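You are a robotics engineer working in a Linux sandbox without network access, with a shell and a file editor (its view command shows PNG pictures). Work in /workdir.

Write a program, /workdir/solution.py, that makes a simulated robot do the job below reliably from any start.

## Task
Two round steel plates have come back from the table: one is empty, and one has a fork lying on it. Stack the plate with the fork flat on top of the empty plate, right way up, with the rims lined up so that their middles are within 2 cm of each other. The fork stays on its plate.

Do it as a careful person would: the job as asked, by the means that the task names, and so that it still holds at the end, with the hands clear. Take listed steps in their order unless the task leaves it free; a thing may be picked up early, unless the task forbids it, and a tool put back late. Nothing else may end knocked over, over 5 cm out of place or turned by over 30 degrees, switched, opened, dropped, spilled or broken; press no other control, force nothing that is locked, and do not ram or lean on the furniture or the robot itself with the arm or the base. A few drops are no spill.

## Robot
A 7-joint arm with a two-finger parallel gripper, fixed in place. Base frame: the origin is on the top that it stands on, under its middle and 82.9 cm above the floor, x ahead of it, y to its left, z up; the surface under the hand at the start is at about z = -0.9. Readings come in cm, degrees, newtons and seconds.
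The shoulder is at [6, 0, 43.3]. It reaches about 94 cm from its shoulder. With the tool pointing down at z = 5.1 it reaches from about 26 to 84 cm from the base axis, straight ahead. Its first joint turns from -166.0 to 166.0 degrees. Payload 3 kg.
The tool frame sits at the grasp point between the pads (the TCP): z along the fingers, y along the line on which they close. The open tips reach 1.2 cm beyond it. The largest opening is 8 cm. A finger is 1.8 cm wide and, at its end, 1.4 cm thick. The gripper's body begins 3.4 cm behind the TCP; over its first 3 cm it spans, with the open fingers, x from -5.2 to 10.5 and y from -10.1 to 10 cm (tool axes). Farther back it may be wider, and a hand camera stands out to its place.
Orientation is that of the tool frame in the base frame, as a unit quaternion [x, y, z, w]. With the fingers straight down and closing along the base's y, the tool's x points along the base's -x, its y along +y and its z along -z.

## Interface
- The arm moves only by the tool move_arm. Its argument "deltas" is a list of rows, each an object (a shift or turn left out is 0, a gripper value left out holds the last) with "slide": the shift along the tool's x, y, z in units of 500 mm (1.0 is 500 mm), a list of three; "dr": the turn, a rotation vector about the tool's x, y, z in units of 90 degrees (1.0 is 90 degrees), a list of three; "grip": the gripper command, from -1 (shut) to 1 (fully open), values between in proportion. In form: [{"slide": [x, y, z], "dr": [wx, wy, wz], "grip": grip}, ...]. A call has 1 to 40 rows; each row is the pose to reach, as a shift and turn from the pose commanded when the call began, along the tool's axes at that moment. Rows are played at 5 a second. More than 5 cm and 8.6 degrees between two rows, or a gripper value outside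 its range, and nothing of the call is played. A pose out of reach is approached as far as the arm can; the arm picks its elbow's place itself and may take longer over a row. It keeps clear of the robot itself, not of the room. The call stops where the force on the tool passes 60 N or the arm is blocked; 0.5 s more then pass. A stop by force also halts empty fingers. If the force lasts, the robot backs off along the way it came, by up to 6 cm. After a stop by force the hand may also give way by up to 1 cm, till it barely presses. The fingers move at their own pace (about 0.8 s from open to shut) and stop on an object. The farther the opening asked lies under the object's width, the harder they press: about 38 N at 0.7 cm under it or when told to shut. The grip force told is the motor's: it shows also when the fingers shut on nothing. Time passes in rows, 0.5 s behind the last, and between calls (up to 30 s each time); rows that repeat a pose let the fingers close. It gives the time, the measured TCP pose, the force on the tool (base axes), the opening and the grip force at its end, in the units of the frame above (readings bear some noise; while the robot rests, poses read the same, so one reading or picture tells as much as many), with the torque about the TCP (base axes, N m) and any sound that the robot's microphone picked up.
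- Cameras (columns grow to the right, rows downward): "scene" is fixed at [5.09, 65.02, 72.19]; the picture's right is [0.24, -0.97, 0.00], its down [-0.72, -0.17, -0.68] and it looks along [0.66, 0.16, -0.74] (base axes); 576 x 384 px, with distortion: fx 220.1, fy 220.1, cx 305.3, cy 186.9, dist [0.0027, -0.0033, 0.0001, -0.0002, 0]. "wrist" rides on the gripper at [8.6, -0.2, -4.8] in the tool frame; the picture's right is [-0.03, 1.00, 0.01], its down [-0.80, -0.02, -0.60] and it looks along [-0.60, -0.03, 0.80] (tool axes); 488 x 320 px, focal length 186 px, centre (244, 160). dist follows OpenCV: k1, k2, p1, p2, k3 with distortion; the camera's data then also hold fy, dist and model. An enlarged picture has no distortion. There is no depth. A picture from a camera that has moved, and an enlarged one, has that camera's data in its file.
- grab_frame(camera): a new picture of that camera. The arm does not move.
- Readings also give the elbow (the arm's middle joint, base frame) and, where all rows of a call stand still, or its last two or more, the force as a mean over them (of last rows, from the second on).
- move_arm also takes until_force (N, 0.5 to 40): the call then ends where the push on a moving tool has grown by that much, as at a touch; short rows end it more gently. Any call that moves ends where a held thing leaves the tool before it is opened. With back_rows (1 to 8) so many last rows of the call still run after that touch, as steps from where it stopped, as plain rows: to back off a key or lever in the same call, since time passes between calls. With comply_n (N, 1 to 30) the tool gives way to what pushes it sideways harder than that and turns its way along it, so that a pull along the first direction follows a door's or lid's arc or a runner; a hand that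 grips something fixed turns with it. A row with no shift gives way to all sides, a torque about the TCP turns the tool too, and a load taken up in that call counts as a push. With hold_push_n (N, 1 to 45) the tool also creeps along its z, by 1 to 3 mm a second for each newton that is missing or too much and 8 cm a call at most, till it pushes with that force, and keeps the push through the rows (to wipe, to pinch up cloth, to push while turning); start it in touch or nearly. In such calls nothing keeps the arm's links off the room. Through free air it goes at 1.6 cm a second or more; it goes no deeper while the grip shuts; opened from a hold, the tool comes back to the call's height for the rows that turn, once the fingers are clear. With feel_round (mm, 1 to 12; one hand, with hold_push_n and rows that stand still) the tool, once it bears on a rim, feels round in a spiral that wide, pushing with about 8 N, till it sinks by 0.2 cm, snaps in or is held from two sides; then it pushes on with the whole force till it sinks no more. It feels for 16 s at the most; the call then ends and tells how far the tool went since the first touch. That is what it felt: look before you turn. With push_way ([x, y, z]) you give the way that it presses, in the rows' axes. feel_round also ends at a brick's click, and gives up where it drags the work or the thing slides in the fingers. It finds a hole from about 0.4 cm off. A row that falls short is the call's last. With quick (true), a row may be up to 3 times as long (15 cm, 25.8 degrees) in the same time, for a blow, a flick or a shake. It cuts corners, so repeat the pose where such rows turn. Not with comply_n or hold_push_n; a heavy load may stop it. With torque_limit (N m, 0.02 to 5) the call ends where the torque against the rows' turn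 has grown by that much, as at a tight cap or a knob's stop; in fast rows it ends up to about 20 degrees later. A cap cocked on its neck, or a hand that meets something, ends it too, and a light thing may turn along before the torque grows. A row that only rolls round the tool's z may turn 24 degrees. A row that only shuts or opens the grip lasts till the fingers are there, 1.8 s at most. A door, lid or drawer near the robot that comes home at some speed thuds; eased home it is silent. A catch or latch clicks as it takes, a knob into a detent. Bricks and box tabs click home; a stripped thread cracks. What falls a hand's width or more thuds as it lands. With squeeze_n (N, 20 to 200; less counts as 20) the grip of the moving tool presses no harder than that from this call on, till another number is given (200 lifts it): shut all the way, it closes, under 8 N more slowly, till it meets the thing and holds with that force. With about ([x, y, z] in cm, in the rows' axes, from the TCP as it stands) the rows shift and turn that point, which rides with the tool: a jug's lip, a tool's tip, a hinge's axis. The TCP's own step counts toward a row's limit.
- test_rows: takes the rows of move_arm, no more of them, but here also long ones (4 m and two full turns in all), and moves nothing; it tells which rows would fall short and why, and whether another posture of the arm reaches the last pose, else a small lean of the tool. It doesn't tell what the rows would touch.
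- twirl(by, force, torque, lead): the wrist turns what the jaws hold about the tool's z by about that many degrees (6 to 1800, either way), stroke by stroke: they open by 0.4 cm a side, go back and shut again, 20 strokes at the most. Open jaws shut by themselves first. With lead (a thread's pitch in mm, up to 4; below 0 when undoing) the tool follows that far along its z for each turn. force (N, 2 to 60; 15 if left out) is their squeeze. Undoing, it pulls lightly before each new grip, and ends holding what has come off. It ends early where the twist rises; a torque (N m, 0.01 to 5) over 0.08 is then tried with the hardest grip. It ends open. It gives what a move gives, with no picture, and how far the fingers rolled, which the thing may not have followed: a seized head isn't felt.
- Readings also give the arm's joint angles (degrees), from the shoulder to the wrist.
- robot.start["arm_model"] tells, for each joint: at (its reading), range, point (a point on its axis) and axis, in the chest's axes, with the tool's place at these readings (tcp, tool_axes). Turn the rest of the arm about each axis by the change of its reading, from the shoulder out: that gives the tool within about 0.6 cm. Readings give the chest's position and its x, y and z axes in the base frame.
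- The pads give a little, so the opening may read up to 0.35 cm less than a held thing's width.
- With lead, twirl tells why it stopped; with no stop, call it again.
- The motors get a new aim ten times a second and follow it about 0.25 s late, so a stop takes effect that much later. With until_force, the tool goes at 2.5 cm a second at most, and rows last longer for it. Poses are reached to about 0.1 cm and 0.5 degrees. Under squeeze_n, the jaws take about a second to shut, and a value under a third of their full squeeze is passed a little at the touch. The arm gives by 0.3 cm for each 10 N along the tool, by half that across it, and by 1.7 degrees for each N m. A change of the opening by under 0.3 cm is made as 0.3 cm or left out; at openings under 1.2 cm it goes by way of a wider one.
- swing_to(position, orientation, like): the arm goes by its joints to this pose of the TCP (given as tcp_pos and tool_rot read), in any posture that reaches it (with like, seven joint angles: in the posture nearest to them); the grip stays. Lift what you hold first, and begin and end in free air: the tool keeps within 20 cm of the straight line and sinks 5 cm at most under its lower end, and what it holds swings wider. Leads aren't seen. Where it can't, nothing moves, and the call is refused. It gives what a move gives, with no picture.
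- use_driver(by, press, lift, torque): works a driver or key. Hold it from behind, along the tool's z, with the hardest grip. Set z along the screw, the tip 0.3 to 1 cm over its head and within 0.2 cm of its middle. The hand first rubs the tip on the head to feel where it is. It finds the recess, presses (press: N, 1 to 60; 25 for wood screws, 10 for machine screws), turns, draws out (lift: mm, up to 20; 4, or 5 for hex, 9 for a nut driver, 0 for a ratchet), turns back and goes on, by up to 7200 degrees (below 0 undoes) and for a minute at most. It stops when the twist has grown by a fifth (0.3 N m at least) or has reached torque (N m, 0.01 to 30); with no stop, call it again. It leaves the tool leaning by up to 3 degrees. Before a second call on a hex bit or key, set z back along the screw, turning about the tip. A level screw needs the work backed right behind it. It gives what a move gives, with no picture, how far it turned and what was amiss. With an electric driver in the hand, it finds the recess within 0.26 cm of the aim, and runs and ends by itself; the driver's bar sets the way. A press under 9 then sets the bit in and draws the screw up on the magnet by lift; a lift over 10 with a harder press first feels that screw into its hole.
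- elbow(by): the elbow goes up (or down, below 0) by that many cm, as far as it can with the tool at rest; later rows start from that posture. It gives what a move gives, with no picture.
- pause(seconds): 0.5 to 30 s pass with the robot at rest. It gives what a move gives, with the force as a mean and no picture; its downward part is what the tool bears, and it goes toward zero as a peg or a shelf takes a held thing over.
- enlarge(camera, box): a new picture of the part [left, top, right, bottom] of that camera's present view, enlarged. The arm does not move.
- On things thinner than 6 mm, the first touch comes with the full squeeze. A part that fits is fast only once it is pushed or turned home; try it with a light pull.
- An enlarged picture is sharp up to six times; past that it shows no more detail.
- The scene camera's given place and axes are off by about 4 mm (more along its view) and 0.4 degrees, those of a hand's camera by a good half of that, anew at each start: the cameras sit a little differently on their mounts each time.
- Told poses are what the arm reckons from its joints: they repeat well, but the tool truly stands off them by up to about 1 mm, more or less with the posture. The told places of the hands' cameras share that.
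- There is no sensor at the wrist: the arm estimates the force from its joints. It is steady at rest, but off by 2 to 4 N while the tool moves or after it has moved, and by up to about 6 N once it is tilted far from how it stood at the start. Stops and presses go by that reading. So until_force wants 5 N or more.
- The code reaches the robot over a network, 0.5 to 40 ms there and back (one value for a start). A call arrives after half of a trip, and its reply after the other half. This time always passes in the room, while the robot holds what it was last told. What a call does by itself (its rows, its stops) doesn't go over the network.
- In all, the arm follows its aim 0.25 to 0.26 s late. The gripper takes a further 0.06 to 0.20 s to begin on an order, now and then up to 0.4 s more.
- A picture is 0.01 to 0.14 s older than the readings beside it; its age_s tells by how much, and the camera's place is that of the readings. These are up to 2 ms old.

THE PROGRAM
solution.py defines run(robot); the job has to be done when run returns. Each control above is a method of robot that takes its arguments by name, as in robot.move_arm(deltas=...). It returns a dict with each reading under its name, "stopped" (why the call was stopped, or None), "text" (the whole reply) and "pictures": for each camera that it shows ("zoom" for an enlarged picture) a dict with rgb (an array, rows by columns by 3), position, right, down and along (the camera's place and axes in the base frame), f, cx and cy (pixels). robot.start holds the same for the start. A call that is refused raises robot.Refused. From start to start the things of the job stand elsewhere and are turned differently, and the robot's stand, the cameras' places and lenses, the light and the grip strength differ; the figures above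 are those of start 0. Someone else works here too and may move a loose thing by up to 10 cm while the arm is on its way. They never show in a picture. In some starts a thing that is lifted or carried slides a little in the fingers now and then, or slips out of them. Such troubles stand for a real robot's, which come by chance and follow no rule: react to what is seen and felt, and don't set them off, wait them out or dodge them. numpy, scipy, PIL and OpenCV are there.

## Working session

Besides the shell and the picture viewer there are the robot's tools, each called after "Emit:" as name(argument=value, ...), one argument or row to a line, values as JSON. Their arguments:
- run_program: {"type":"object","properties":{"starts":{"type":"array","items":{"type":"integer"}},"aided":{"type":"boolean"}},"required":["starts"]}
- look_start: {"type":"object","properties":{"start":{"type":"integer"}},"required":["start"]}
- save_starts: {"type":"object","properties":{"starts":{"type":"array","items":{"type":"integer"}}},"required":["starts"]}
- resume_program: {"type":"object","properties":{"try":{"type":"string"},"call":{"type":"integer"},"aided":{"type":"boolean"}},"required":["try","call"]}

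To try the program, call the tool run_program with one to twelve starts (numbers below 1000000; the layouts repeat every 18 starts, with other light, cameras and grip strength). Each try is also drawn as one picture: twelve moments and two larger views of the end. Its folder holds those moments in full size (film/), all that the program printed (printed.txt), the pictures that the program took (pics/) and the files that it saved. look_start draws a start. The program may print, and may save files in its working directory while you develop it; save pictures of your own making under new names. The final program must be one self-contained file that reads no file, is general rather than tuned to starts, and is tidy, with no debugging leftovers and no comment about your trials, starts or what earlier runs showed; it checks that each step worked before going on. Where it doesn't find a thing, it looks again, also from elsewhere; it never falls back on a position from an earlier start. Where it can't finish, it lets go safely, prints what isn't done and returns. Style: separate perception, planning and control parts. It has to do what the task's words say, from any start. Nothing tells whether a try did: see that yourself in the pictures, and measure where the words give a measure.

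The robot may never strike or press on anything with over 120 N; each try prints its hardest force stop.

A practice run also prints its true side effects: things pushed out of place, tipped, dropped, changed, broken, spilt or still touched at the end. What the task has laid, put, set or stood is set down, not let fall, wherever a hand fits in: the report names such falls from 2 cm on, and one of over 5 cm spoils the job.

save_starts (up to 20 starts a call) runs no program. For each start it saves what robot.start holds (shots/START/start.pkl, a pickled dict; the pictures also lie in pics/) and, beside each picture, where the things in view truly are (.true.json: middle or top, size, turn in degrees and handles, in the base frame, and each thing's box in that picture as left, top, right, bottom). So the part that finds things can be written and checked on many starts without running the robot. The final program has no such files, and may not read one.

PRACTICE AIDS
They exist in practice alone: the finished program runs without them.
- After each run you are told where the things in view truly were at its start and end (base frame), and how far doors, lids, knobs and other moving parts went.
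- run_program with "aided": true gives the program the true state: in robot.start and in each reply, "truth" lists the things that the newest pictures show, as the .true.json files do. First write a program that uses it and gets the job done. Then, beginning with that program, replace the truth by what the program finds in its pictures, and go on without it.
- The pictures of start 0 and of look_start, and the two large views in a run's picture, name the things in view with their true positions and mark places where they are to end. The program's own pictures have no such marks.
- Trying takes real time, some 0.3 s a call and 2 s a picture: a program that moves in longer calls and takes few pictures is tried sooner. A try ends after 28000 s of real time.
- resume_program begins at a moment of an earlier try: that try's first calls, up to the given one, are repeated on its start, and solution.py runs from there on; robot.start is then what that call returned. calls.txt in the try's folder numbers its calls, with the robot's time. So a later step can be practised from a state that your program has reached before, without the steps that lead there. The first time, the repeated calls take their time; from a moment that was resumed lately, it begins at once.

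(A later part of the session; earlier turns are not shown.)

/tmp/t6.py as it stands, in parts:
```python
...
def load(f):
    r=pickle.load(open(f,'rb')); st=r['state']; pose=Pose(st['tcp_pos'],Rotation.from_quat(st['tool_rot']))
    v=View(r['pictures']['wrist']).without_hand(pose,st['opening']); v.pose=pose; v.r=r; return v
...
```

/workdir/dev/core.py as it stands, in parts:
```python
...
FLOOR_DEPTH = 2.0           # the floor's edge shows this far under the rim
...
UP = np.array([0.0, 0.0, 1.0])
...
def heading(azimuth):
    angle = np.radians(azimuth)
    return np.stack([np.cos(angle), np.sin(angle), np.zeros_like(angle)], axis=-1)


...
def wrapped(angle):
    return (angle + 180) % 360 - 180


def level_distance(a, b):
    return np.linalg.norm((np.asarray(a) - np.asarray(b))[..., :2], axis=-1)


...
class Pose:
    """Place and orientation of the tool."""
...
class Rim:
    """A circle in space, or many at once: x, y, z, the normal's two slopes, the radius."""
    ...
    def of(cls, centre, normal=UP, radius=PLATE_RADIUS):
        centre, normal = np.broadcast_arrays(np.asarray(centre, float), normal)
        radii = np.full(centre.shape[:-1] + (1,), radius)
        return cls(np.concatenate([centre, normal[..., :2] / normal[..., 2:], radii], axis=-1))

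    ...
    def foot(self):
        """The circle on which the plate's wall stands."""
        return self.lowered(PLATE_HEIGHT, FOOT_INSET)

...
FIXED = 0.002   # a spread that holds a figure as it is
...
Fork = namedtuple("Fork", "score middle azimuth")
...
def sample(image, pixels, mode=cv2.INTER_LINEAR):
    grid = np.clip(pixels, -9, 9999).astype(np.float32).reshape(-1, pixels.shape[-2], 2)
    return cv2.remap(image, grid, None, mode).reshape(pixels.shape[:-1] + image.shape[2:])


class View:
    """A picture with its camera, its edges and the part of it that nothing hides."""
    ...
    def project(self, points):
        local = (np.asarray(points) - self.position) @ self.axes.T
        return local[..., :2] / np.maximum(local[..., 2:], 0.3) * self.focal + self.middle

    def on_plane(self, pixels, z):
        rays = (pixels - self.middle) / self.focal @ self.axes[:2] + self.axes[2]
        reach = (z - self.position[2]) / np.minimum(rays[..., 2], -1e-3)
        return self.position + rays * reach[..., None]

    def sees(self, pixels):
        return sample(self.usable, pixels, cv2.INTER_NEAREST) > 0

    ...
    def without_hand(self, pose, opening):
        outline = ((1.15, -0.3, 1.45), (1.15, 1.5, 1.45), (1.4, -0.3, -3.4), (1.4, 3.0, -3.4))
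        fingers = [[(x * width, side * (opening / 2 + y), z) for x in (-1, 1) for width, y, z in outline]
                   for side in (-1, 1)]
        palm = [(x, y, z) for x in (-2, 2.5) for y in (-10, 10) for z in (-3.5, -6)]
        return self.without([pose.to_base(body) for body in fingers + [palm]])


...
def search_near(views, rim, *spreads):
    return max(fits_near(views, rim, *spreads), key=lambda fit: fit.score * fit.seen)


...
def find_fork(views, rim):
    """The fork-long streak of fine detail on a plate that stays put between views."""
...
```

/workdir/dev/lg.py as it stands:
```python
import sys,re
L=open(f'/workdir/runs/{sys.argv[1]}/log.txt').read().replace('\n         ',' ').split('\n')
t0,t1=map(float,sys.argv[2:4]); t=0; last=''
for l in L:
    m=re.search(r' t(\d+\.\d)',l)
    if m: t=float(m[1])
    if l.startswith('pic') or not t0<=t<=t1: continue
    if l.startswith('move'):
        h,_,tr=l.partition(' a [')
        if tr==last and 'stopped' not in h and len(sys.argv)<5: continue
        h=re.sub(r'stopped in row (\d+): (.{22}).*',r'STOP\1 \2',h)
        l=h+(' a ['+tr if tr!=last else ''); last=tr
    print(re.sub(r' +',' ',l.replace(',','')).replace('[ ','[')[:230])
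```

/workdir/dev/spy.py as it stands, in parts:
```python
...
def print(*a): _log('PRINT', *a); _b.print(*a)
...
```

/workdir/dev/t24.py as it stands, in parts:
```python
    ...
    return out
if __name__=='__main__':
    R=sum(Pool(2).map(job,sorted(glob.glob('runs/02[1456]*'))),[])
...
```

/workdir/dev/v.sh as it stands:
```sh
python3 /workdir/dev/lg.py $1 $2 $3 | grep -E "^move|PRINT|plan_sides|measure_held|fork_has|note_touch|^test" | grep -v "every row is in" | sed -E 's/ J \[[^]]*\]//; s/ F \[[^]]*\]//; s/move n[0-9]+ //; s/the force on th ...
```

```bash
cd /workdir && grep measure_plates runs/031_start122/log.txt | cut -c18-170 | head -12; echo; grep measure_plates runs/013_start122/log.txt | cut -c18-170; python3 - <<'E'
import re,glob,numpy as np
# first-survey errors over all runs
A=[];B=[]
for f in sorted(glob.glob('runs/*/log.txt')):
    n=f.split('/')[1]
    if int(n[:3])<14: continue
    L=[l for l in open(f) if l.startswith('## measure_plates')][:2]
    if len(L)<2: continue
    g=lambda l,k:[(np.array(a.split(),float),float(t),float(r)) for a,t,r in re.findall(r'err%s \[([^]]*)\] tilt ([\d.]+)/\d+ r ([\d.]+)'%k,l)]
    b=g(L[0],'b');a=g(L[1],'a')
    if a and b:
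        k=n.split('start')[1]
        if k not in [x[0] for x in A]: A.append((k,a[0][0][2],a[0][2],b[0][0][2],b[0][2],b[0][1]))
for x in A: print('%s a z%.2f r%.2f  b z%.2f r%.2f t%.1f'%x)
E
python3 - <<'E'
import json,glob
S=[]
for f in sorted(glob.glob('/workdir/shots/*/pics/*scene*.true.json')):
    d=json.load(open(f))
    L=d if isinstance(d,list) else d.get('things',d)
    S.append(tuple(tuple(t['size']) for t in L if t['name']=='steel plate'))
print(set(S))
E
```

```text
 5.5s ['errb [-0.43  0.42  0.82] tilt 1.2/0 r 12.21 fork 0.04']
 9.2s ['erra [ 0.13  0.49 -0.16] tilt 0.4/0 r 12.58 fork 0.86', 'errb [ 1.06  0.38 -0.56] tilt 0.7/0 r 12.77 fork 0.03']
 6.9s ['errb [-0.5   0.45  0.88] tilt 1.2/0 r 12.17 fork 0.03']
 8.9s ['erra [ 0.13  0.47 -0.26] tilt 0.3/0 r 12.60 fork 0.84', 'errb [ 0.21  0.84 -0.4 ] tilt 2.5/0 r 12.27 fork 0.02']
 7.5s ['erra [-0.67  0.43  1.21] tilt 7.5/7 r 12.16 fork 0.85']
 9.1s ['erra [0.03 0.37 0.47] tilt 7.8/7 r 12.56 fork 0.89']
 9.0s ['erra [-0.98  0.52  1.07] tilt 6.0/5 r 12.18 fork 0.79']
 8.8s ['erra [-0.9   0.56  1.17] tilt 4.8/5 r 12.18 fork 0.83']
 9.3s ['erra [-0.91  0.58  0.9 ] tilt 7.8/6 r 12.19 fork 0.79']
 10.6s ['erra [-0.98  0.56  0.94] tilt 8.1/6 r 12.19 fork 0.81']
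 8.8s ['erra [-0.85  0.69  0.81] tilt 8.1/6 r 12.20 fork 0.80']
 10.5s ['erra [-0.9   0.64  1.01] tilt 7.8/6 r 12.20 fork 0.81']

 2.9s ['[92.87 -6.38  1.85] tilt 0.6 r 12.61 fork 0.05']
 4.7s ['[52.82  5.78  2.  ] tilt 0.6 r 12.52 fork 0.82', '[92.82 -6.1   1.79] tilt 1.0 r 12.38 fork 0.03']
108 a z0.53 r12.46  b z0.20 r12.55 t0.3
110 a z0.04 r12.51  b z-0.01 r12.54 t0.3
118 a z0.65 r12.45  b z0.40 r12.51 t0.4
123 a z-0.24 r12.54  b z-0.52 r12.67 t0.4
1 a z0.16 r12.43  b z-0.31 r12.60 t0.5
121 a z0.20 r12.56  b z0.16 r12.57 t0.4
2 a z-0.15 r12.48  b z-0.15 r12.46 t0.3
36 a z-0.28 r12.62  b z-0.07 r12.58 t0.2
39 a z-0.30 r12.59  b z-0.22 r12.55 t0.3
40 a z-0.14 r12.58  b z0.03 r12.56 t0.3
41 a z0.03 r12.48  b z-0.20 r12.58 t0.3
42 a z0.26 r12.50  b z0.12 r12.53 t0.3
43 a z-0.29 r12.53  b z-0.28 r12.50 t0.2
32 a z-0.29 r12.47  b z-0.43 r12.57 t0.3
10 a z0.26 r12.54  b z-0.12 r12.63 t0.2
15 a z0.07 r12.57  b z0.04 r12.54 t0.1
19 a z0.60 r12.41  b z0.26 r12.54 t0.3
28 a z-0.06 r12.57  b z-0.09 r12.54 t0.1
30 a z-0.20 r12.55  b z-0.85 r12.73 t0.1
5 a z-0.31 r12.63  b z-0.24 r12.59 t0.1
3 a z0.24 r12.52  b z-0.00 r12.59 t0.4
7 a z-0.34 r12.59  b z-0.36 r12.58 t0.2
44 a z0.06 r12.42  b z0.12 r12.41 t0.1
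46 a z0.74 r12.42  b z0.10 r12.56 t0.3
50 a z0.09 r12.54  b z0.08 r12.54 t0.2
54 a z-0.01 r12.50  b z-0.22 r12.61 t0.2
109 a z0.00 r12.52  b z0.01 r12.53 t0.2
122 a z-0.16 r12.58  b z0.82 r12.21 t1.2
{((25.2, 24.6, 2.5), (25.2, 24.6, 2.5))}
```

```bash
cd /workdir && python3 dev/lg.py 031_start109 80 240 all | grep -E "^move.*( a \[|STOP.*held)|PRINT|plan_route.*\[|note_touch|^test|sag|fork_has" | sed -E 's/ J \[[^]]*\]//; s/ F \[[^]]*\]//; s/move n[0-9]+ //; s/the force on the tool//; s/ \| b [^|]*//; s/ [0-9.]+s / /' | cut -c1-150 | head -40
```

```text
t83.1 [24.4 32.05 31.81] op 2.23 a [31.4 33.1 1.0] -134 0| f [28.2 35.8 1.2] -131 0
t96.4 [21.84 40.57 1.71] op 0.28 a [32.0 34.1 1.1] -128 0| f [28.8 36.7 1.3] -124 0
## note_touch deeper -0.17 grip 44 erra [-0.58 -0.9 -0. ] tilt 0.3/0 r 12.52
t97.9 [21.83 40.53 3.62] op 0.28 a [31.9 34.0 3.0] -128 2| f [28.7 36.6 3.2] -125 2
## check_hold sag -0.3
## plan_route [[32.0 34.0 4.0 148.0] [39.0 47.0 4.0 149.0] [50.0 53.0 7.0 150.0] [62.0 52.0 7.0 152.0] [74.0 44.0 7.0 153.0]]
t100.7 [27.75 51.49 3.58] op 0.0 STOP8 the held thing left th a [35.6 40.8 1.0] -129 0| f [32.7 43.4 1.2] -125 0
PRINT Setback: the plate slipped out of the fingers.
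## fork_has_slid True [3.15 -1.79] 0 true [2.9 -2.6] -4
t152.0 [25.99 47.95 1.32] op 0.5 a [35.9 41.2 1.1] -127 1| f [32.9 43.7 1.3] -122 1
t153.5 [26.01 47.92 3.21] op 0.5 a [35.9 41.2 3.1] -127 2| f [33.0 43.6 3.3] -122 2
## check_hold sag 0.1
## plan_route [[36.0 41.0 4.0 147.0] [40.0 48.0 4.0 148.0] [51.0 52.0 7.0 150.0] [63.0 51.0 7.0 151.0] [74.0 44.0 7.0 153.0]]
t156.1 [33.88 56.25 4.35] op 0.0 STOP8 the held thing left th a [40.9 46.4 1.0] -129 0| f [38.0 49.1 1.2] -124 0
PRINT Setback: the plate slipped out of the fingers.
## fork_has_slid True [3.14 -1.81] 5 true [2.9 -2.7] -5
t208.5 [30.76 52.76 1.28] op 0.4 a [41.0 46.7 1.0] -127 0| f [38.1 49.2 1.2] -123 0
t210.0 [30.79 52.88 3.19] op 0.4 a [41.1 46.9 3.0] -127 2| f [38.1 49.5 3.2] -122 2
## check_hold sag -0.2
## plan_route [[41.0 47.0 4.0 151.0] [43.0 54.0 4.0 151.0] [54.0 54.0 7.0 152.0] [66.0 50.0 7.0 152.0] [74.0 44.0 7.0 153.0]]
t213.1 [38.26 60.18 5.58] op 0.4 a [48.7 54.4 5.3] -126 1| f [45.7 56.9 5.5] -121 1
## check_hold sag -0.2
t217.4 [63.3 49.27 5.55] op 0.4 a [73.9 43.8 5.3] -124 0| f [70.8 46.2 5.5] -120 0
## check_hold sag -0.0
t219.1 [63.14 49.24 4.66] op 0.4 a [73.8 43.7 4.4] -124 0| f [70.7 46.1 4.6] -120 0
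## check_hold sag -0.1
t223.0 [63.21 49.29 3.63] op 0.4 STOP15  a [73.8 43.8 3.3] -124 0| f [70.7 46.2 3.6] -120 0
t223.9 [63.2 49.31 3.62] op 0.81 a [73.9 43.8 2.7] -124 2| f [70.8 46.2 3.0] -119 2
t228.2 [62.85 49.42 4.52] op 0.25 a [74.2 44.6 2.6] -120 2| f [71.2 46.8 3.0] -114 2
## check_hold sag 1.7
t230.7 [63.02 49.45 3.83] op 0.25 a [74.1 43.9 2.7] -124 2| f [71.2 46.3 2.8] -118 2
t231.6 [62.98 49.43 3.95] op 0.71 a [74.1 43.8 2.7] -124 2| f [71.2 46.3 2.8] -118 2
## fork_has_slid True [3.31 -1.47] 4 true [2.9 -2.5] -6
PRINT The plates are stacked: middles 0.1 cm apart tilt 1.6 degrees.
## fork_has_slid True [3.31 -1.47] 4 true [2.9 -2.5] -6
PRINT The fork is on its plate but no longer lies as it did.
PRINT TRUE [0.1 -0.1 1.7] tilt 2 fork [-2.9 2.5 0.1]
```

```bash
cd /workdir && for r in "88 97" "143 154" "200 209"; do python3 dev/lg.py 031_start109 $r all | grep -E "^move|look_again|plan_sides|measure_held" | sed -E 's/ J \[[^]]*\]//; s/move n[0-9]+ //; s/the force on the tool//; s/ \| b .*//; s/ [0-9.]+s / /' | cut -c1-130; echo; done
```

```text
t90.6 [21.7 40.65 2.15] F [1.4 -2.0 0.7] op 2.23 a [31.4 33.1 1.0] -134 0
t91.5 [21.7 40.65 2.15] F [1.5 -2.1 0.6] op 1.24 
t93.1 [21.84 40.56 1.58] F [0.0 -0.1 0.6] op 1.24 STOP5  
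t94.3 [21.84 40.55 1.58] F [0.1 -0.6 -0.7] op 1.24 STOP3  
t95.4 [21.86 40.54 1.68] F [1.0 -0.3 0.6] op 1.24 
t96.4 [21.84 40.57 1.71] F [-1.0 -0.3 2.0] op 0.28 a [32.0 34.1 1.1] -128 0

t143.1 [25.73 48.1 13.98] F [-0.2 -0.2 1.4] op 2.2 a [35.6 40.8 1.0] -129 0
## look_again erra [0.03 0.11 0.14] tilt 0.4/0 r 12.51
t144.8 [24.86 48.64 5.2] F [0.5 0.2 0.4] op 2.2 
## look_again erra [0.04 0.11 0.1 ] tilt 0.3/0 r 12.51
t148.2 [25.74 48.07 2.24] F [1.1 -0.7 -0.5] op 2.2 
t149.3 [25.74 48.07 2.23] F [1.1 -0.7 -0.5] op 1.3 
t151.1 [26.0 47.92 1.31] F [-0.2 -1.6 1.7] op 1.3 
t152.0 [25.99 47.95 1.32] F [1.2 0.2 1.4] op 0.5 a [35.9 41.2 1.1] -127 1
t153.5 [26.01 47.92 3.21] F [1.9 -0.5 -2.8] op 0.5 a [35.9 41.2 3.1] -127 2
## measure_held erra [0.01 0.22 0.02] tilt 1.2/2 r 12.51 q 0.76 depth 1.11

t201.6 [29.61 53.57 5.17] F [2.5 -0.5 1.1] op 2.2 a [40.9 46.4 1.0] -129 0
## look_again erra [0. 0.14 0.08] tilt 0.4/0 r 12.51
t204.9 [30.43 52.99 2.33] F [-1.0 -0.7 0.3] op 2.2 
t205.8 [30.54 53.04 2.24] F [1.3 -2.2 0.4] op 1.3 
t207.6 [30.75 52.78 1.28] F [1.7 -2.3 0.5] op 1.3 
t208.5 [30.76 52.76 1.28] F [1.8 -0.6 1.4] op 0.4 a [41.0 46.7 1.0] -127 0
```

```bash
cd /workdir/dev && cat > fk_data.py <<'E'
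import pickle,glob,numpy as np
from core import *
D=[]
for f in sorted(glob.glob('/workdir/runs/*/data.pkl')):
    n=f.split('/')[3]
    if int(n[:3])<21: continue
    P=pickle.load(open(f,'rb'))['P']
    i=0
    while i<len(P):
        w=P[i]['who']
        kind='survey' if 'look_over' in w else 'inspect' if 'inspect' in w else None
        if not kind or i+3>len(P) or not all(p['who']==w or set(p['who'])&{'inspect'} for p in P[i:i+3]): i+=1; continue
        G=P[i:i+3]; i+=3
        T=G[-1]['T']
        if 'a' not in T or 'f' not in T: continue
        a=max((T['a'],T['b']),key=lambda t:t['centre'][2]-0.5*max(level_distance(t['centre'],T['f']['centre'])-7,0))
        if a['tilt']>2: continue
        if kind=='survey' and level_distance(G[1]['state']['tcp_pos'],a['centre'])>22: continue
        if kind=='survey' and np.hypot(*G[1]['state']['tcp_pos'][:2])>np.hypot(*a['centre'][:2])+12: continue
        D.append(dict(run=n,kind=kind,G=[(p['pic'],p['state']['tcp_pos'],p['state']['tool_rot'],p['state']['opening']) for p in G],a=a,f=T['f']))
print(len(D))
from multiprocessing import Pool
def views(d): return [View(p).without_hand(Pose(t,Rotation.from_quat(r)),o) for p,t,r,o in d['G']]
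def fit(d):
    r=Rim.of(np.add(d['a']['centre'],[0,0,1.2]),UP,12.55)
    return search_near(views(d),r,0.5,0.4,1.5,FIXED).rim.numbers
with Pool(8) as p: R=p.map(fit,D)
for d,r in zip(D,R): d['rim']=r
pickle.dump(D,open('/tmp/fk.pkl','wb'))
E
time python3 fk_data.py; nproc
cat > fk_view.py <<'E'
import pickle,numpy as np
from core import *
D=pickle.load(open('/tmp/fk.pkl','rb'))
def views(d): return [View(p).without_hand(Pose(t,Rotation.from_quat(r)),o) for p,t,r,o in d['G']]
sel=[d for d in D if d['run'] in('030_start50','028_start10','025_start7')]
sel=sel[:1]+sel[2:3]+[d for d in sel if d['run']=='028_start10'][-2:]+[d for d in sel if d['run']=='030_start50'][::4][:2]
rows=[]
for d in sel:
    rim=Rim(d['rim']); x,y=np.meshgrid(np.arange(-125,126)*0.1,np.arange(-40,41)*0.1)
    c=np.r_[np.array(d['f']['centre'][:2])-d['a']['centre'][:2]+rim.centre[:2],rim.centre[2]-1.2]
    pts=c+x[...,None]*heading(float(d['f']['yaw']))+y[...,None]*heading(d['f']['yaw']+90.)
    row=[]
    for v in views(d):
        im=np.dstack([sample(v.grey,v.project(pts))]*3); im[40,::5]=(0,0,255); im[::5,125]=(0,0,255); im[::5,30]=im[::5,220]=(0,255,0); row.append(im)
    rows.append(np.hstack(row)); print(d['run'],d['kind'],d['f'])
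cv2.imwrite('view.png',cv2.resize(np.vstack(rows),None,fx=1.3,fy=1.3))
E
python3 fk_view.py | cut -c1-200
```

```text
100
2
025_start7 survey {'name': 'fork', 'centre': [31.5, 33.0, 0.7], 'size': [19.5, 2.5, 2.2], 'yaw': -134.0, 'tilt': 0, 'foot_top_z': [-0.4, 1.8], 'handles': [[33.4, 34.9, 0.3]]}
025_start7 inspect {'name': 'fork', 'centre': [65.0, 46.4, 2.3], 'size': [19.5, 2.5, 2.2], 'yaw': -119.0, 'tilt': 1, 'foot_top_z': [1.1, 3.6], 'handles': [[66.4, 48.7, 2.0]]}
028_start10 survey {'name': 'fork', 'centre': [33.1, 35.0, 1.4], 'size': [19.5, 2.5, 2.2], 'yaw': -132.0, 'tilt': 0, 'foot_top_z': [0.3, 2.5], 'handles': [[34.9, 37.0, 1.0]]}
028_start10 inspect {'name': 'fork', 'centre': [69.8, 51.3, 3.0], 'size': [19.5, 2.5, 2.2], 'yaw': -105.0, 'tilt': 1, 'foot_top_z': [1.9, 4.1], 'handles': [[70.5, 54.0, 2.6]]}
030_start50 survey {'name': 'fork', 'centre': [52.8, 5.3, 1.1], 'size': [19.5, 2.5, 2.2], 'yaw': -174.0, 'tilt': 0, 'foot_top_z': [0.0, 2.1], 'handles': [[55.5, 5.6, 0.7]]}
real	0m19.089s
user	0m33.794s
sys	0m2.239s
[ WARN:0@0.258] global loadsave.cpp:1063 imwrite_ Unsupported depth image for selected encoder is fallbacked to CV_8U.
```

View /workdir/dev/view.png

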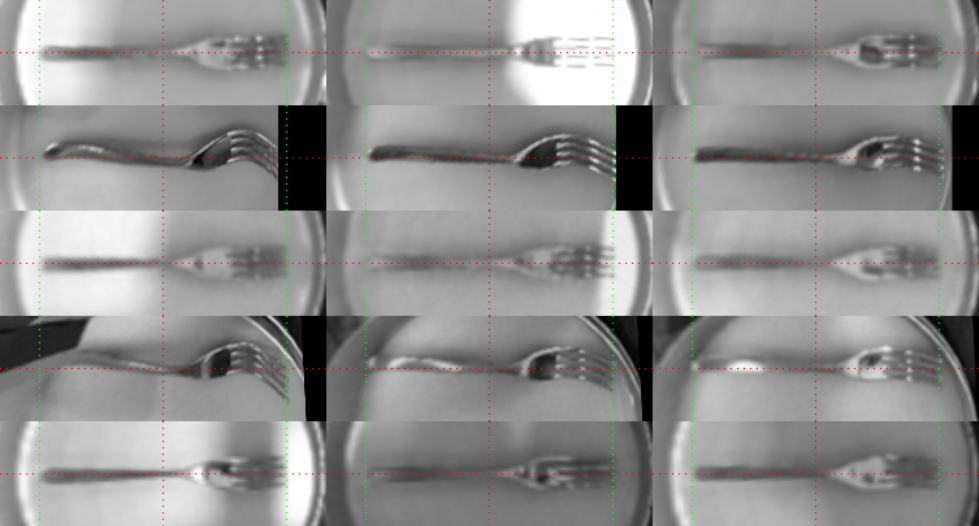

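```bash
cd /workdir/dev && cat > fk_t.py <<'E'
import pickle,numpy as np,time,sys
from core import *
D=pickle.load(open('/tmp/fk.pkl','rb'))
def views(d): return [View(p).without_hand(Pose(t,Rotation.from_quat(r)),o) for p,t,r,o in d['G']]
def refine(views, rim, fork, m1=1.5, m2=2.2, cap=0.15, br=9, hw=0.7, dep=0.6, W=2.4):
    cell, half = 0.2, 80
    x, y = np.meshgrid(*[np.arange(-half, half + 1) * cell] * 2)
    slopes = rim.numbers[3:5]
    floor = rim.centre + np.dstack([x, y, -dep * FLOOR_DEPTH - x * slopes[0] - y * slopes[1]])
    layers, masks = [], []
    for view in views:
        pixels = view.project(floor)
        patch = cv2.GaussianBlur(np.log(sample(view.grey, pixels) + 20), (0, 0), 0.8)
        brush = cv2.getStructuringElement(cv2.MORPH_ELLIPSE, (br, br))
        detail = cv2.morphologyEx(patch, cv2.MORPH_CLOSE, brush) - cv2.morphologyEx(patch, cv2.MORPH_OPEN, brush)
        inside = level_distance(view.on_plane(pixels, rim.centre[2]), rim.centre) < rim.radius - m1
        inside &= level_distance(view.on_plane(pixels, rim.foot().centre[2]), rim.centre) < rim.radius - m2
        masks.append(inside & view.sees(pixels))
        layers.append(np.minimum(detail / cap, 1) * masks[-1])
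    seen = np.mean(masks, axis=0).astype(np.float32)
    detail = (np.mean(layers, axis=0) - 0.4 * seen).astype(np.float32)
    u, v = np.meshgrid(np.arange(-49, 50) * cell, np.arange(-8, 9) * cell)
    shape = np.clip((np.interp(u, [-9.8, -9, 0, 1, 3.5, 9.8], [0.2, hw, hw-0.15, hw-0.15, 1.4, 1.4]) - abs(v)) / cell + 0.5, 0, 1).astype(np.float32)
    forks = []
    for azimuth in (fork.azimuth + np.arange(-10, 11, 2)[:, None] + [0, 180]).ravel():
        turned = cv2.warpAffine(detail, cv2.getRotationMatrix2D((half, half), float(azimuth), 1), detail.shape)
        s = cv2.filter2D(turned, -1, shape / shape.sum(), borderType=cv2.BORDER_CONSTANT)
        across, along = (np.array(np.unravel_index(s.argmax(), s.shape)) - half) * cell
        forks.append(Fork(s.max(), rim.centre + heading(azimuth) * along + heading(azimuth + 90) * across, azimuth))
    return max(forks, key=lambda fork: fork.score)
def err(d,rim,f):
    e=(f.middle-rim.centre)-(np.subtract(d['f']['centre'],d['a']['centre'])); y=d['f']['yaw']
    return e@heading(y),e@heading(y+90),wrapped(2*(f.azimuth-y))/2, abs(wrapped(f.azimuth-y))>90,f.score
S=[]
for d in D:
    V=views(d); V=V[1:] if d['kind']=='inspect' else V; rim=Rim(d['rim']); S.append((d,V,rim,find_fork(V,rim)))
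def rep(name,E):
    E=np.array(E,float); s=name
    for k in('survey','inspect'):
        X=E[[d['kind']==k for d in D]]
        s+=' | %d '%len(X)+' '.join('%.2f±%.2f(%.1f)'%(X[:,i].mean(),X[:,i].std(),abs(X[:,i]).max()) for i in range(3))+' fl%d s%.2f'%(X[:,3].sum(),X[:,4].min())
    print(s)
if __name__=='__main__':
  rep('old',[err(d,r,f) for d,V,r,f in S])
  for k in [{},dict(m1=0.6,m2=1.6),dict(m1=0.6,m2=1.6,cap=0.1),dict(m1=0.6,m2=1.6,br=7,cap=0.1),dict(m1=0.6,m2=1.6,cap=0.25),dict(m1=1,m2=1.9,br=7,cap=0.1,dep=0.5)]:
    rep(str(list(k.values())),[err(d,r,refine(V,r,f,**k)) for d,V,r,f in S])
E
time python3 fk_t.py
```

```text
old | 58 -0.02±0.29(0.9) -0.02±0.19(0.7) -0.45±1.34(5.0) fl58 s0.69 | 42 0.21±0.76(1.9) -0.18±0.32(0.6) -0.29±1.24(3.0) fl35 s0.50
[] | 58 -0.86±0.72(3.9) 0.00±0.16(0.7) -0.31±0.81(2.0) fl0 s0.15 | 42 -0.61±0.44(1.2) -0.16±0.27(0.6) -0.14±1.01(3.0) fl1 s0.17
[0.6, 1.6] | 58 -0.75±0.84(3.9) 0.00±0.16(0.7) -0.31±0.81(2.0) fl0 s0.14 | 42 -0.41±0.51(1.2) -0.16±0.27(0.6) 0.00±1.02(3.0) fl1 s0.17
[0.6, 1.6, 0.1] | 58 -0.60±0.66(1.6) 0.00±0.16(0.7) -0.34±0.80(2.0) fl0 s0.28 | 42 -0.36±0.58(1.6) -0.18±0.30(0.8) -0.05±1.07(3.0) fl1 s0.30
[0.6, 1.6, 7, 0.1] | 58 -0.88±0.64(1.8) 0.02±0.15(0.7) -0.21±0.76(2.0) fl0 s0.12 | 42 -0.50±0.58(3.2) -0.13±0.29(0.9) 0.00±0.98(3.0) fl0 s0.16
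[0.6, 1.6, 0.25] | 58 0.05±3.86(16.5) -0.15±0.94(7.1) -0.31±1.75(9.0) fl2 s0.00 | 42 -1.64±3.93(11.0) -0.18±0.25(0.8) -0.19±1.37(4.0) fl11 s0.02
[1, 1.9, 7, 0.1, 0.5] | 58 -0.85±0.62(1.7) 0.03±0.15(0.7) -0.24±0.75(2.0) fl0 s0.12 | 42 -0.45±0.38(1.0) -0.19±0.35(0.8) -0.14±1.10(5.0) fl1 s0.16
real	0m24.422s
user	0m24.269s
sys	0m0.328s
```

```bash
cd /workdir/dev && cat > fk_u.py <<'E'
from fk_t import *
def ff(views, rim, m1=1.5,m2=2.2,neutral=0.0,L=19.0,w=3,dep=0.6,sym=False):
    cell, half = 0.2, 60
    x, y = np.meshgrid(*[np.arange(-half, half + 1) * cell] * 2)
    slopes = rim.numbers[3:5]
    floor = rim.centre + np.dstack([x, y, -dep * FLOOR_DEPTH - x * slopes[0] - y * slopes[1]])
    layers = []
    for view in views:
        pixels = view.project(floor)
        patch = cv2.GaussianBlur(np.log(sample(view.grey, pixels) + 20), (0, 0), 0.8)
        brush = cv2.getStructuringElement(cv2.MORPH_ELLIPSE, (9, 9))
        detail = cv2.morphologyEx(patch, cv2.MORPH_CLOSE, brush) - cv2.morphologyEx(patch, cv2.MORPH_OPEN, brush)
        inside = level_distance(view.on_plane(pixels, rim.centre[2]), rim.centre) < rim.radius - m1
        inside &= level_distance(view.on_plane(pixels, rim.foot().centre[2]), rim.centre) < rim.radius - m2
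        layers.append(cv2.dilate(np.where(inside & view.sees(pixels),np.minimum(detail / 0.15, 1),neutral), np.ones((3, 3))))
    detail = np.median(layers, axis=0).astype(np.float32)
    forks = []
    for azimuth in range(0, 180, 3):
        turned = cv2.warpAffine(detail-neutral, cv2.getRotationMatrix2D((half, half), azimuth, 1), detail.shape)
        streaks = cv2.blur(turned, (int(L / cell) | 1, w), borderType=cv2.BORDER_CONSTANT)
        streaks = streaks - np.maximum(np.roll(streaks, 11, axis=0), np.roll(streaks, -11, axis=0))
        across, along = (np.array(np.unravel_index(streaks.argmax(), streaks.shape)) - half) * cell
        forks.append(Fork(streaks.max(), rim.centre + heading(azimuth) * along + heading(azimuth + 90) * across, azimuth))
    return max(forks, key=lambda fork: fork.score)
for last in (0,1):
  for k in [{},dict(m1=1.0,m2=1.9),dict(m1=1.0,m2=1.9,L=20),dict(m1=1.0,m2=1.9,neutral=0.5),dict(m1=0.8,m2=1.7,neutral=0.5,L=20,dep=0.55)]:
    rep(str(list(k.values())),[err(d,r,ff(V[-1:] if last and d['kind']=='inspect' else V,r,**k)) for d,V,r,f in S])
print([(d['run'],round(err(d,r,f)[0],1)) for d,V,r,f in S if abs(err(d,r,f)[0])>1])
E
python3 fk_u.py | sed -E 's/ fl[0-9]+//g'
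```

```text
[] | 58 -0.02±0.29(0.9) -0.02±0.19(0.7) -0.45±1.34(5.0) s0.69 | 42 0.21±0.76(1.9) -0.18±0.32(0.6) -0.29±1.24(3.0) s0.50
[1.0, 1.9] | 58 -0.14±0.33(0.8) -0.02±0.19(0.7) -0.50±1.49(5.0) s0.69 | 42 0.09±0.70(1.9) -0.20±0.34(0.9) -0.14±1.57(6.0) s0.53
[1.0, 1.9, 20] | 58 0.11±0.35(0.9) -0.03±0.18(0.7) -0.40±1.38(4.0) s0.66 | 42 0.33±0.98(2.5) -0.19±0.34(1.0) -0.07±1.64(6.0) s0.50
[1.0, 1.9, 0.5] | 58 0.09±0.25(0.9) -0.03±0.20(0.7) -0.45±1.52(5.0) s0.68 | 42 0.05±0.62(1.7) -0.23±0.33(0.9) -0.64±2.07(6.0) s0.42
[0.8, 1.7, 0.5, 20, 0.55] | 58 0.15±0.38(1.1) -0.02±0.20(0.7) -0.55±1.42(4.0) s0.66 | 42 0.28±0.84(2.3) -0.26±0.36(0.9) -0.21±2.22(6.0) s0.41
[] | 58 -0.02±0.29(0.9) -0.02±0.19(0.7) -0.45±1.34(5.0) s0.69 | 42 0.16±0.77(2.1) -0.16±0.25(0.6) -0.14±1.74(5.0) s0.51
[1.0, 1.9] | 58 -0.14±0.33(0.8) -0.02±0.19(0.7) -0.50±1.49(5.0) s0.69 | 42 0.08±0.69(1.7) -0.18±0.26(0.6) -0.14±1.82(5.0) s0.53
[1.0, 1.9, 20] | 58 0.11±0.35(0.9) -0.03±0.18(0.7) -0.40±1.38(4.0) s0.66 | 42 0.39±0.93(2.3) -0.15±0.26(0.6) -0.21±1.67(4.0) s0.50
[1.0, 1.9, 0.5] | 58 0.09±0.25(0.9) -0.03±0.20(0.7) -0.45±1.52(5.0) s0.68 | 42 0.06±0.65(2.3) -0.19±0.27(0.6) -0.50±2.04(5.0) s0.44
[0.8, 1.7, 0.5, 20, 0.55] | 58 0.15±0.38(1.1) -0.02±0.20(0.7) -0.55±1.42(4.0) s0.66 | 42 0.36±0.77(3.1) -0.21±0.29(0.6) -0.21±1.95(5.0) s0.43
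[('021_start30', np.float64(1.2)), ('024_start19', np.float64(1.1)), ('025_start7', np.float64(1.9)), ('026_start123', np.float64(1.6)), ('026_start44', np.float64(-1.4)), ('027_start10', np.float64(1.1)), ('027_start5', np.float64(-1.4)), ('028_start10', np.float64(1.0)), ('029_start46', np.float64(1.1)), ('030_start50', np.float64(1.6)), ('031_start109', np.float64(1.1))]
```

```bash
cd /workdir/dev && sed -i "s/if a\['tilt'\]>2: continue/if a['tilt']>6 or (n=='031_start122' and i>60): continue/; s/r,0.5,0.4,1.5,FIXED/r,0.5,0.4,1.5+d['a']['tilt'],FIXED/" fk_data.py && python3 fk_data.py && cat > fk_v.py <<'E'
from fk_t import *
for d,V,r,f in S:
    o=np.subtract(d['f']['centre'],d['a']['centre']); y=d['f']['yaw']; al,ac=o@heading(y),o@heading(y+90)
    if abs(al)>0.6: print(d['run'][:3],d['kind'][:4],'true %.1f %.1f'%(al,ac),'old %.1f'%err(d,r,f)[0],'new',*['%.1f'%err(d,r,refine(V,r,f,**k))[0] for k in({},dict(m1=0.6,m2=1.6,cap=0.1))])
E
python3 fk_v.py
```

```text
186
021 surv true 1.1 3.8 old -0.2 new 0.6 -0.0
021 surv true 1.1 3.8 old -0.2 new 0.2 -0.2
021 insp true 1.1 3.8 old -1.0 new 0.4 0.2
021 surv true 1.7 -3.0 old -0.9 new -0.5 -0.7
021 surv true 1.7 -3.0 old -0.9 new -0.2 -0.6
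021 insp true 1.7 -3.0 old -0.7 new 0.2 0.2
021 insp true 1.5 -2.2 old -1.0 new 0.4 0.4
021 insp true 0.8 -4.4 old -0.4 new -0.8 -0.4
021 surv true -0.9 -0.5 old 0.8 new 0.7 0.5
021 surv true -0.9 -0.5 old 0.3 new -0.9 -0.9
021 surv true -0.9 -0.5 old 0.6 new 0.5 0.3
021 surv true -0.9 -0.5 old 0.0 new -0.7 -0.7
021 surv true -0.8 -0.6 old 0.4 new 0.2 -0.0
021 surv true -0.8 -0.6 old 0.4 new -0.6 -0.6
021 insp true 0.7 -0.6 old -0.7 new -1.1 0.3
021 surv true 1.4 -3.8 old -0.8 new 0.4 -0.0
021 surv true 1.4 -3.8 old -0.8 new 0.3 -0.1
021 insp true 1.4 -3.8 old -1.2 new -1.6 -1.2
021 surv true 1.4 -3.8 old -0.8 new 0.4 -0.0
021 surv true 1.4 -3.8 old -0.8 new 1.0 -0.0
021 insp true 1.4 -3.8 old -1.2 new -1.6 -1.2
021 surv true 1.4 -3.8 old -0.8 new 0.6 0.2
021 surv true 1.4 -3.8 old -0.8 new 0.6 -0.0
021 insp true 1.4 -3.8 old -1.2 new -1.8 -1.2
021 surv true 1.4 -3.8 old -0.8 new 0.8 0.2
021 surv true 1.4 -3.8 old -0.8 new 0.4 -0.0
021 insp true 1.4 -3.8 old -1.2 new -1.4 -1.2
021 surv true 1.4 -3.8 old -0.8 new 0.8 -0.0
021 surv true 1.4 -3.8 old -0.8 new 0.1 -0.3
021 insp true 1.4 -3.8 old -1.2 new -1.6 -1.0
021 surv true 1.4 -3.8 old -0.6 new 0.8 0.0
021 surv true 1.4 -3.8 old -0.8 new 0.4 -0.2
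021 insp true 1.4 -3.8 old -1.2 new -1.6 -1.2
021 surv true 1.4 -3.8 old -0.8 new 0.8 0.0
021 surv true 1.4 -3.8 old -0.8 new 0.8 -0.0
021 insp true 1.4 -3.8 old -1.2 new -1.2 -1.2
022 insp true 1.4 -3.8 old -1.2 new -1.8 -1.2
023 insp true 1.4 -3.8 old -1.2 new -1.4 -1.2
023 insp true 1.4 -3.8 old -1.2 new -1.8 -1.2
023 insp true 1.2 -4.0 old -1.0 new -1.4 -1.0
024 surv true 0.7 -0.6 old 0.1 new 0.1 0.5
024 surv true 0.7 -0.6 old -0.3 new -1.3 0.5
024 insp true 0.7 -0.7 old -0.5 new -0.1 0.5
024 insp true -0.8 -0.2 old 0.4 new -0.8 -0.8
024 insp true -1.3 -0.6 old 1.1 new -0.3 0.1
024 surv true -1.3 -0.6 old -0.1 new -1.3 -1.1
024 surv true -1.3 -0.6 old 0.5 new -1.3 -1.1
024 insp true -1.3 -0.6 old 1.1 new -0.3 -0.1
024 surv true -1.3 -0.6 old 0.7 new -1.5 -1.3
024 surv true -1.3 -0.6 old 0.3 new -1.3 -1.3
024 insp true -1.3 -0.6 old 1.1 new -0.3 -0.3
025 insp true -0.7 -1.0 old 0.7 new -0.7 1.1
025 insp true -1.5 -0.4 old 0.9 new -1.3 -1.1
025 surv true -1.5 -0.4 old 0.1 new -1.5 -1.5
025 surv true -1.5 -0.4 old 0.5 new -1.5 -1.5
025 insp true -1.5 -0.4 old 0.1 new -1.3 -1.1
025 insp true 1.1 -0.3 old -0.1 new -0.7 -0.3
026 insp true -0.7 0.2 old 0.1 new -0.7 -0.5
026 insp true 1.2 -2.1 old -0.2 new -0.8 -0.4
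026 surv true 1.2 -2.1 old -1.4 new -1.2 -1.4
026 surv true 1.2 -2.1 old -1.3 new -2.2 -2.0
026 insp true 1.2 -2.1 old -0.4 new -0.8 -0.4
026 insp true 1.2 -2.0 old -0.3 new -0.6 -0.3
026 insp true -1.5 -0.4 old 0.7 new -1.2 -1.2
026 insp true 0.7 0.2 old -0.7 new -0.1 -0.1
027 insp true 1.1 1.1 old 0.1 new -0.1 0.3
027 insp true 1.0 4.4 old -0.4 new -1.4 -1.0
027 insp true 1.1 0.1 old -0.3 new 0.1 -0.3
029 insp true -0.6 -0.4 old 0.4 new -1.0 -0.8
030 insp true -1.6 1.8 old 1.6 new -1.5 -1.1
030 surv true -1.6 1.8 old -0.4 new -2.9 -2.7
030 surv true -1.6 1.8 old 1.2 new -3.1 -1.1
030 insp true -1.6 1.8 old 1.8 new -3.4 0.0
030 insp true -1.3 2.2 old 1.3 new 0.0 0.2
030 surv true -1.3 2.2 old 0.8 new -5.0 0.8
030 surv true -1.3 2.2 old 0.8 new -2.9 0.8
030 insp true -1.3 2.2 old 1.3 new -0.7 -0.7
030 insp true -1.3 2.6 old 1.6 new -0.4 -0.4
031 surv true -0.6 -3.9 old 0.9 new -0.8 -0.6
031 insp true -0.8 -3.7 old 1.1 new -0.2 0.0
```

```bash
cd /workdir && python3 dev/lg.py 030_start50 40 156 all | grep -E "measure_held|measure_lower|note_touch|look_again|^move n[0-9]+ t(14[3-9]|15|6[0-9])" | sed -E 's/ J \[[^]]*\]//; s/move n[0-9]+ //; s/the force on the tool//; s/ \| f .*//; s/ [0-9.]+s / /' | cut -c1-130
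```

```text
## look_again erra [-0.08 0.38 -0.09] tilt 0.4/0 r 12.55
## note_touch deeper -0.30 grip 27 erra [0.23 0.23 0.18] tilt 0.4/0 r 12.55
## measure_held erra [-0.19 0.4 0.17] tilt 0.8/1 r 12.55 q 0.98 depth 0.65
## measure_held erra [-0.33 0.36 0.21] tilt 0.4/1 r 12.55 q 0.85 depth 0.71
t60.1 [83.44 -13.38 8.46] F [2.5 0.7 -3.5] op 0.46 a [93.2 -6.5 5.0] -104 10 | b [92.5 -6.8 0.8] -5 0
## measure_held erra [-0.5 -0.21 0.36] tilt 10.5/10 r 12.55 q 0.72 depth 0.23
## measure_lower errb [-0.36 -0.08 0.18] tilt 0.0/0 r 12.55 q 0.97 seen 0.28
t62.9 [81.82 -14.36 4.74] F [2.5 1.8 -1.7] op 0.31 a [91.7 -7.4 2.4] -104 5 | b [92.1 -7.1 0.8] -5 0
t64.7 [82.13 -14.03 4.3] F [3.5 1.3 -0.4] op 0.29 STOP6  a [92.0 -7.0 2.3] -104 3 | b [92.3 -6.9 0.8] -4 0
t66.2 [82.18 -14.08 4.28] F [2.1 0.2 -0.8] op 0.29 STOP5  a [92.1 -7.1 2.3] -104 3 | b [92.3 -7.0 0.8] -4 0
t67.3 [82.1 -14.08 4.14] F [1.6 1.1 0.0] op 0.77 
t68.4 [81.98 -14.11 4.4] F [2.7 2.4 -1.1] op 0.77 
t69.3 [81.98 -14.12 4.4] F [2.6 2.4 -1.0] op 1.68 
## measure_lower errb [-0.41 -0.05 0.18] tilt 0.0/0 r 12.55 q 0.82 seen 0.19
## measure_lower errb [-0.4 -0.06 0.19] tilt 0.0/0 r 12.55 q 0.73 seen 0.24
## look_again erra [-0.45 -0.16 0.23] tilt 3.6/3 r 12.55
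## look_again erra [-0.47 0.11 0.17] tilt 3.3/3 r 12.55
## measure_held erra [-0.34 -0.02 0.05] tilt 1.3/2 r 12.55 q 0.85 depth 0.85
## measure_held erra [-0.41 -0.01 0.01] tilt 0.5/1 r 12.55 q 0.84 depth 0.87
## measure_lower errb [-0.36 -0.04 0.19] tilt 0.0/0 r 12.55 q 0.96 seen 0.23
## measure_held erra [-0.39 -0.1 0. ] tilt 0.2/1 r 12.55 q 0.84 depth 0.84
## measure_lower errb [-0.38 -0.06 0.19] tilt 0.0/0 r 12.55 q 0.94 seen 0.21
t143.8 [82.57 -14.62 3.3] F [2.1 1.1 1.5] op 0.46 a [92.4 -7.8 3.0] -103 0 | b [92.6 -7.7 0.8] -5 0
t145.1 [82.54 -14.58 3.33] F [2.3 0.7 0.8] op 0.91 a [92.2 -7.9 2.3] -103 5 | b [92.6 -7.7 0.8] -5 0
t146.2 [82.48 -14.6 3.3] F [2.8 0.9 0.9] op 0.91 
t147.2 [82.48 -14.6 3.29] F [2.3 0.8 0.1] op 1.7 
t148.2 [82.38 -14.7 3.55] F [3.3 0.7 -0.9] op 1.7 
t149.9 [82.44 -14.65 3.51] F [2.6 0.7 -0.6] op 0.46 a [92.3 -7.8 3.0] -103 2 | b [92.6 -7.8 0.8] -5 0
## measure_held erra [-0.4 -0.02 -0.04] tilt 1.5/2 r 12.55 q 0.82 depth 0.79
t151.8 [82.52 -14.68 3.31] F [1.4 -0.6 3.0] op 0.46 a [92.3 -7.9 3.0] -103 0 | b [92.6 -7.8 0.8] -5 0
t152.8 [82.51 -14.71 3.21] F [1.2 -0.8 3.7] op 0.98 a [92.3 -7.9 2.3] -103 4 | b [92.6 -7.7 0.8] -5 0
t153.8 [82.4 -14.65 3.36] F [1.6 1.1 -0.9] op 0.91 
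t155.5 [82.38 -14.78 3.26] F [1.9 1.8 0.0] op 1.7 
```

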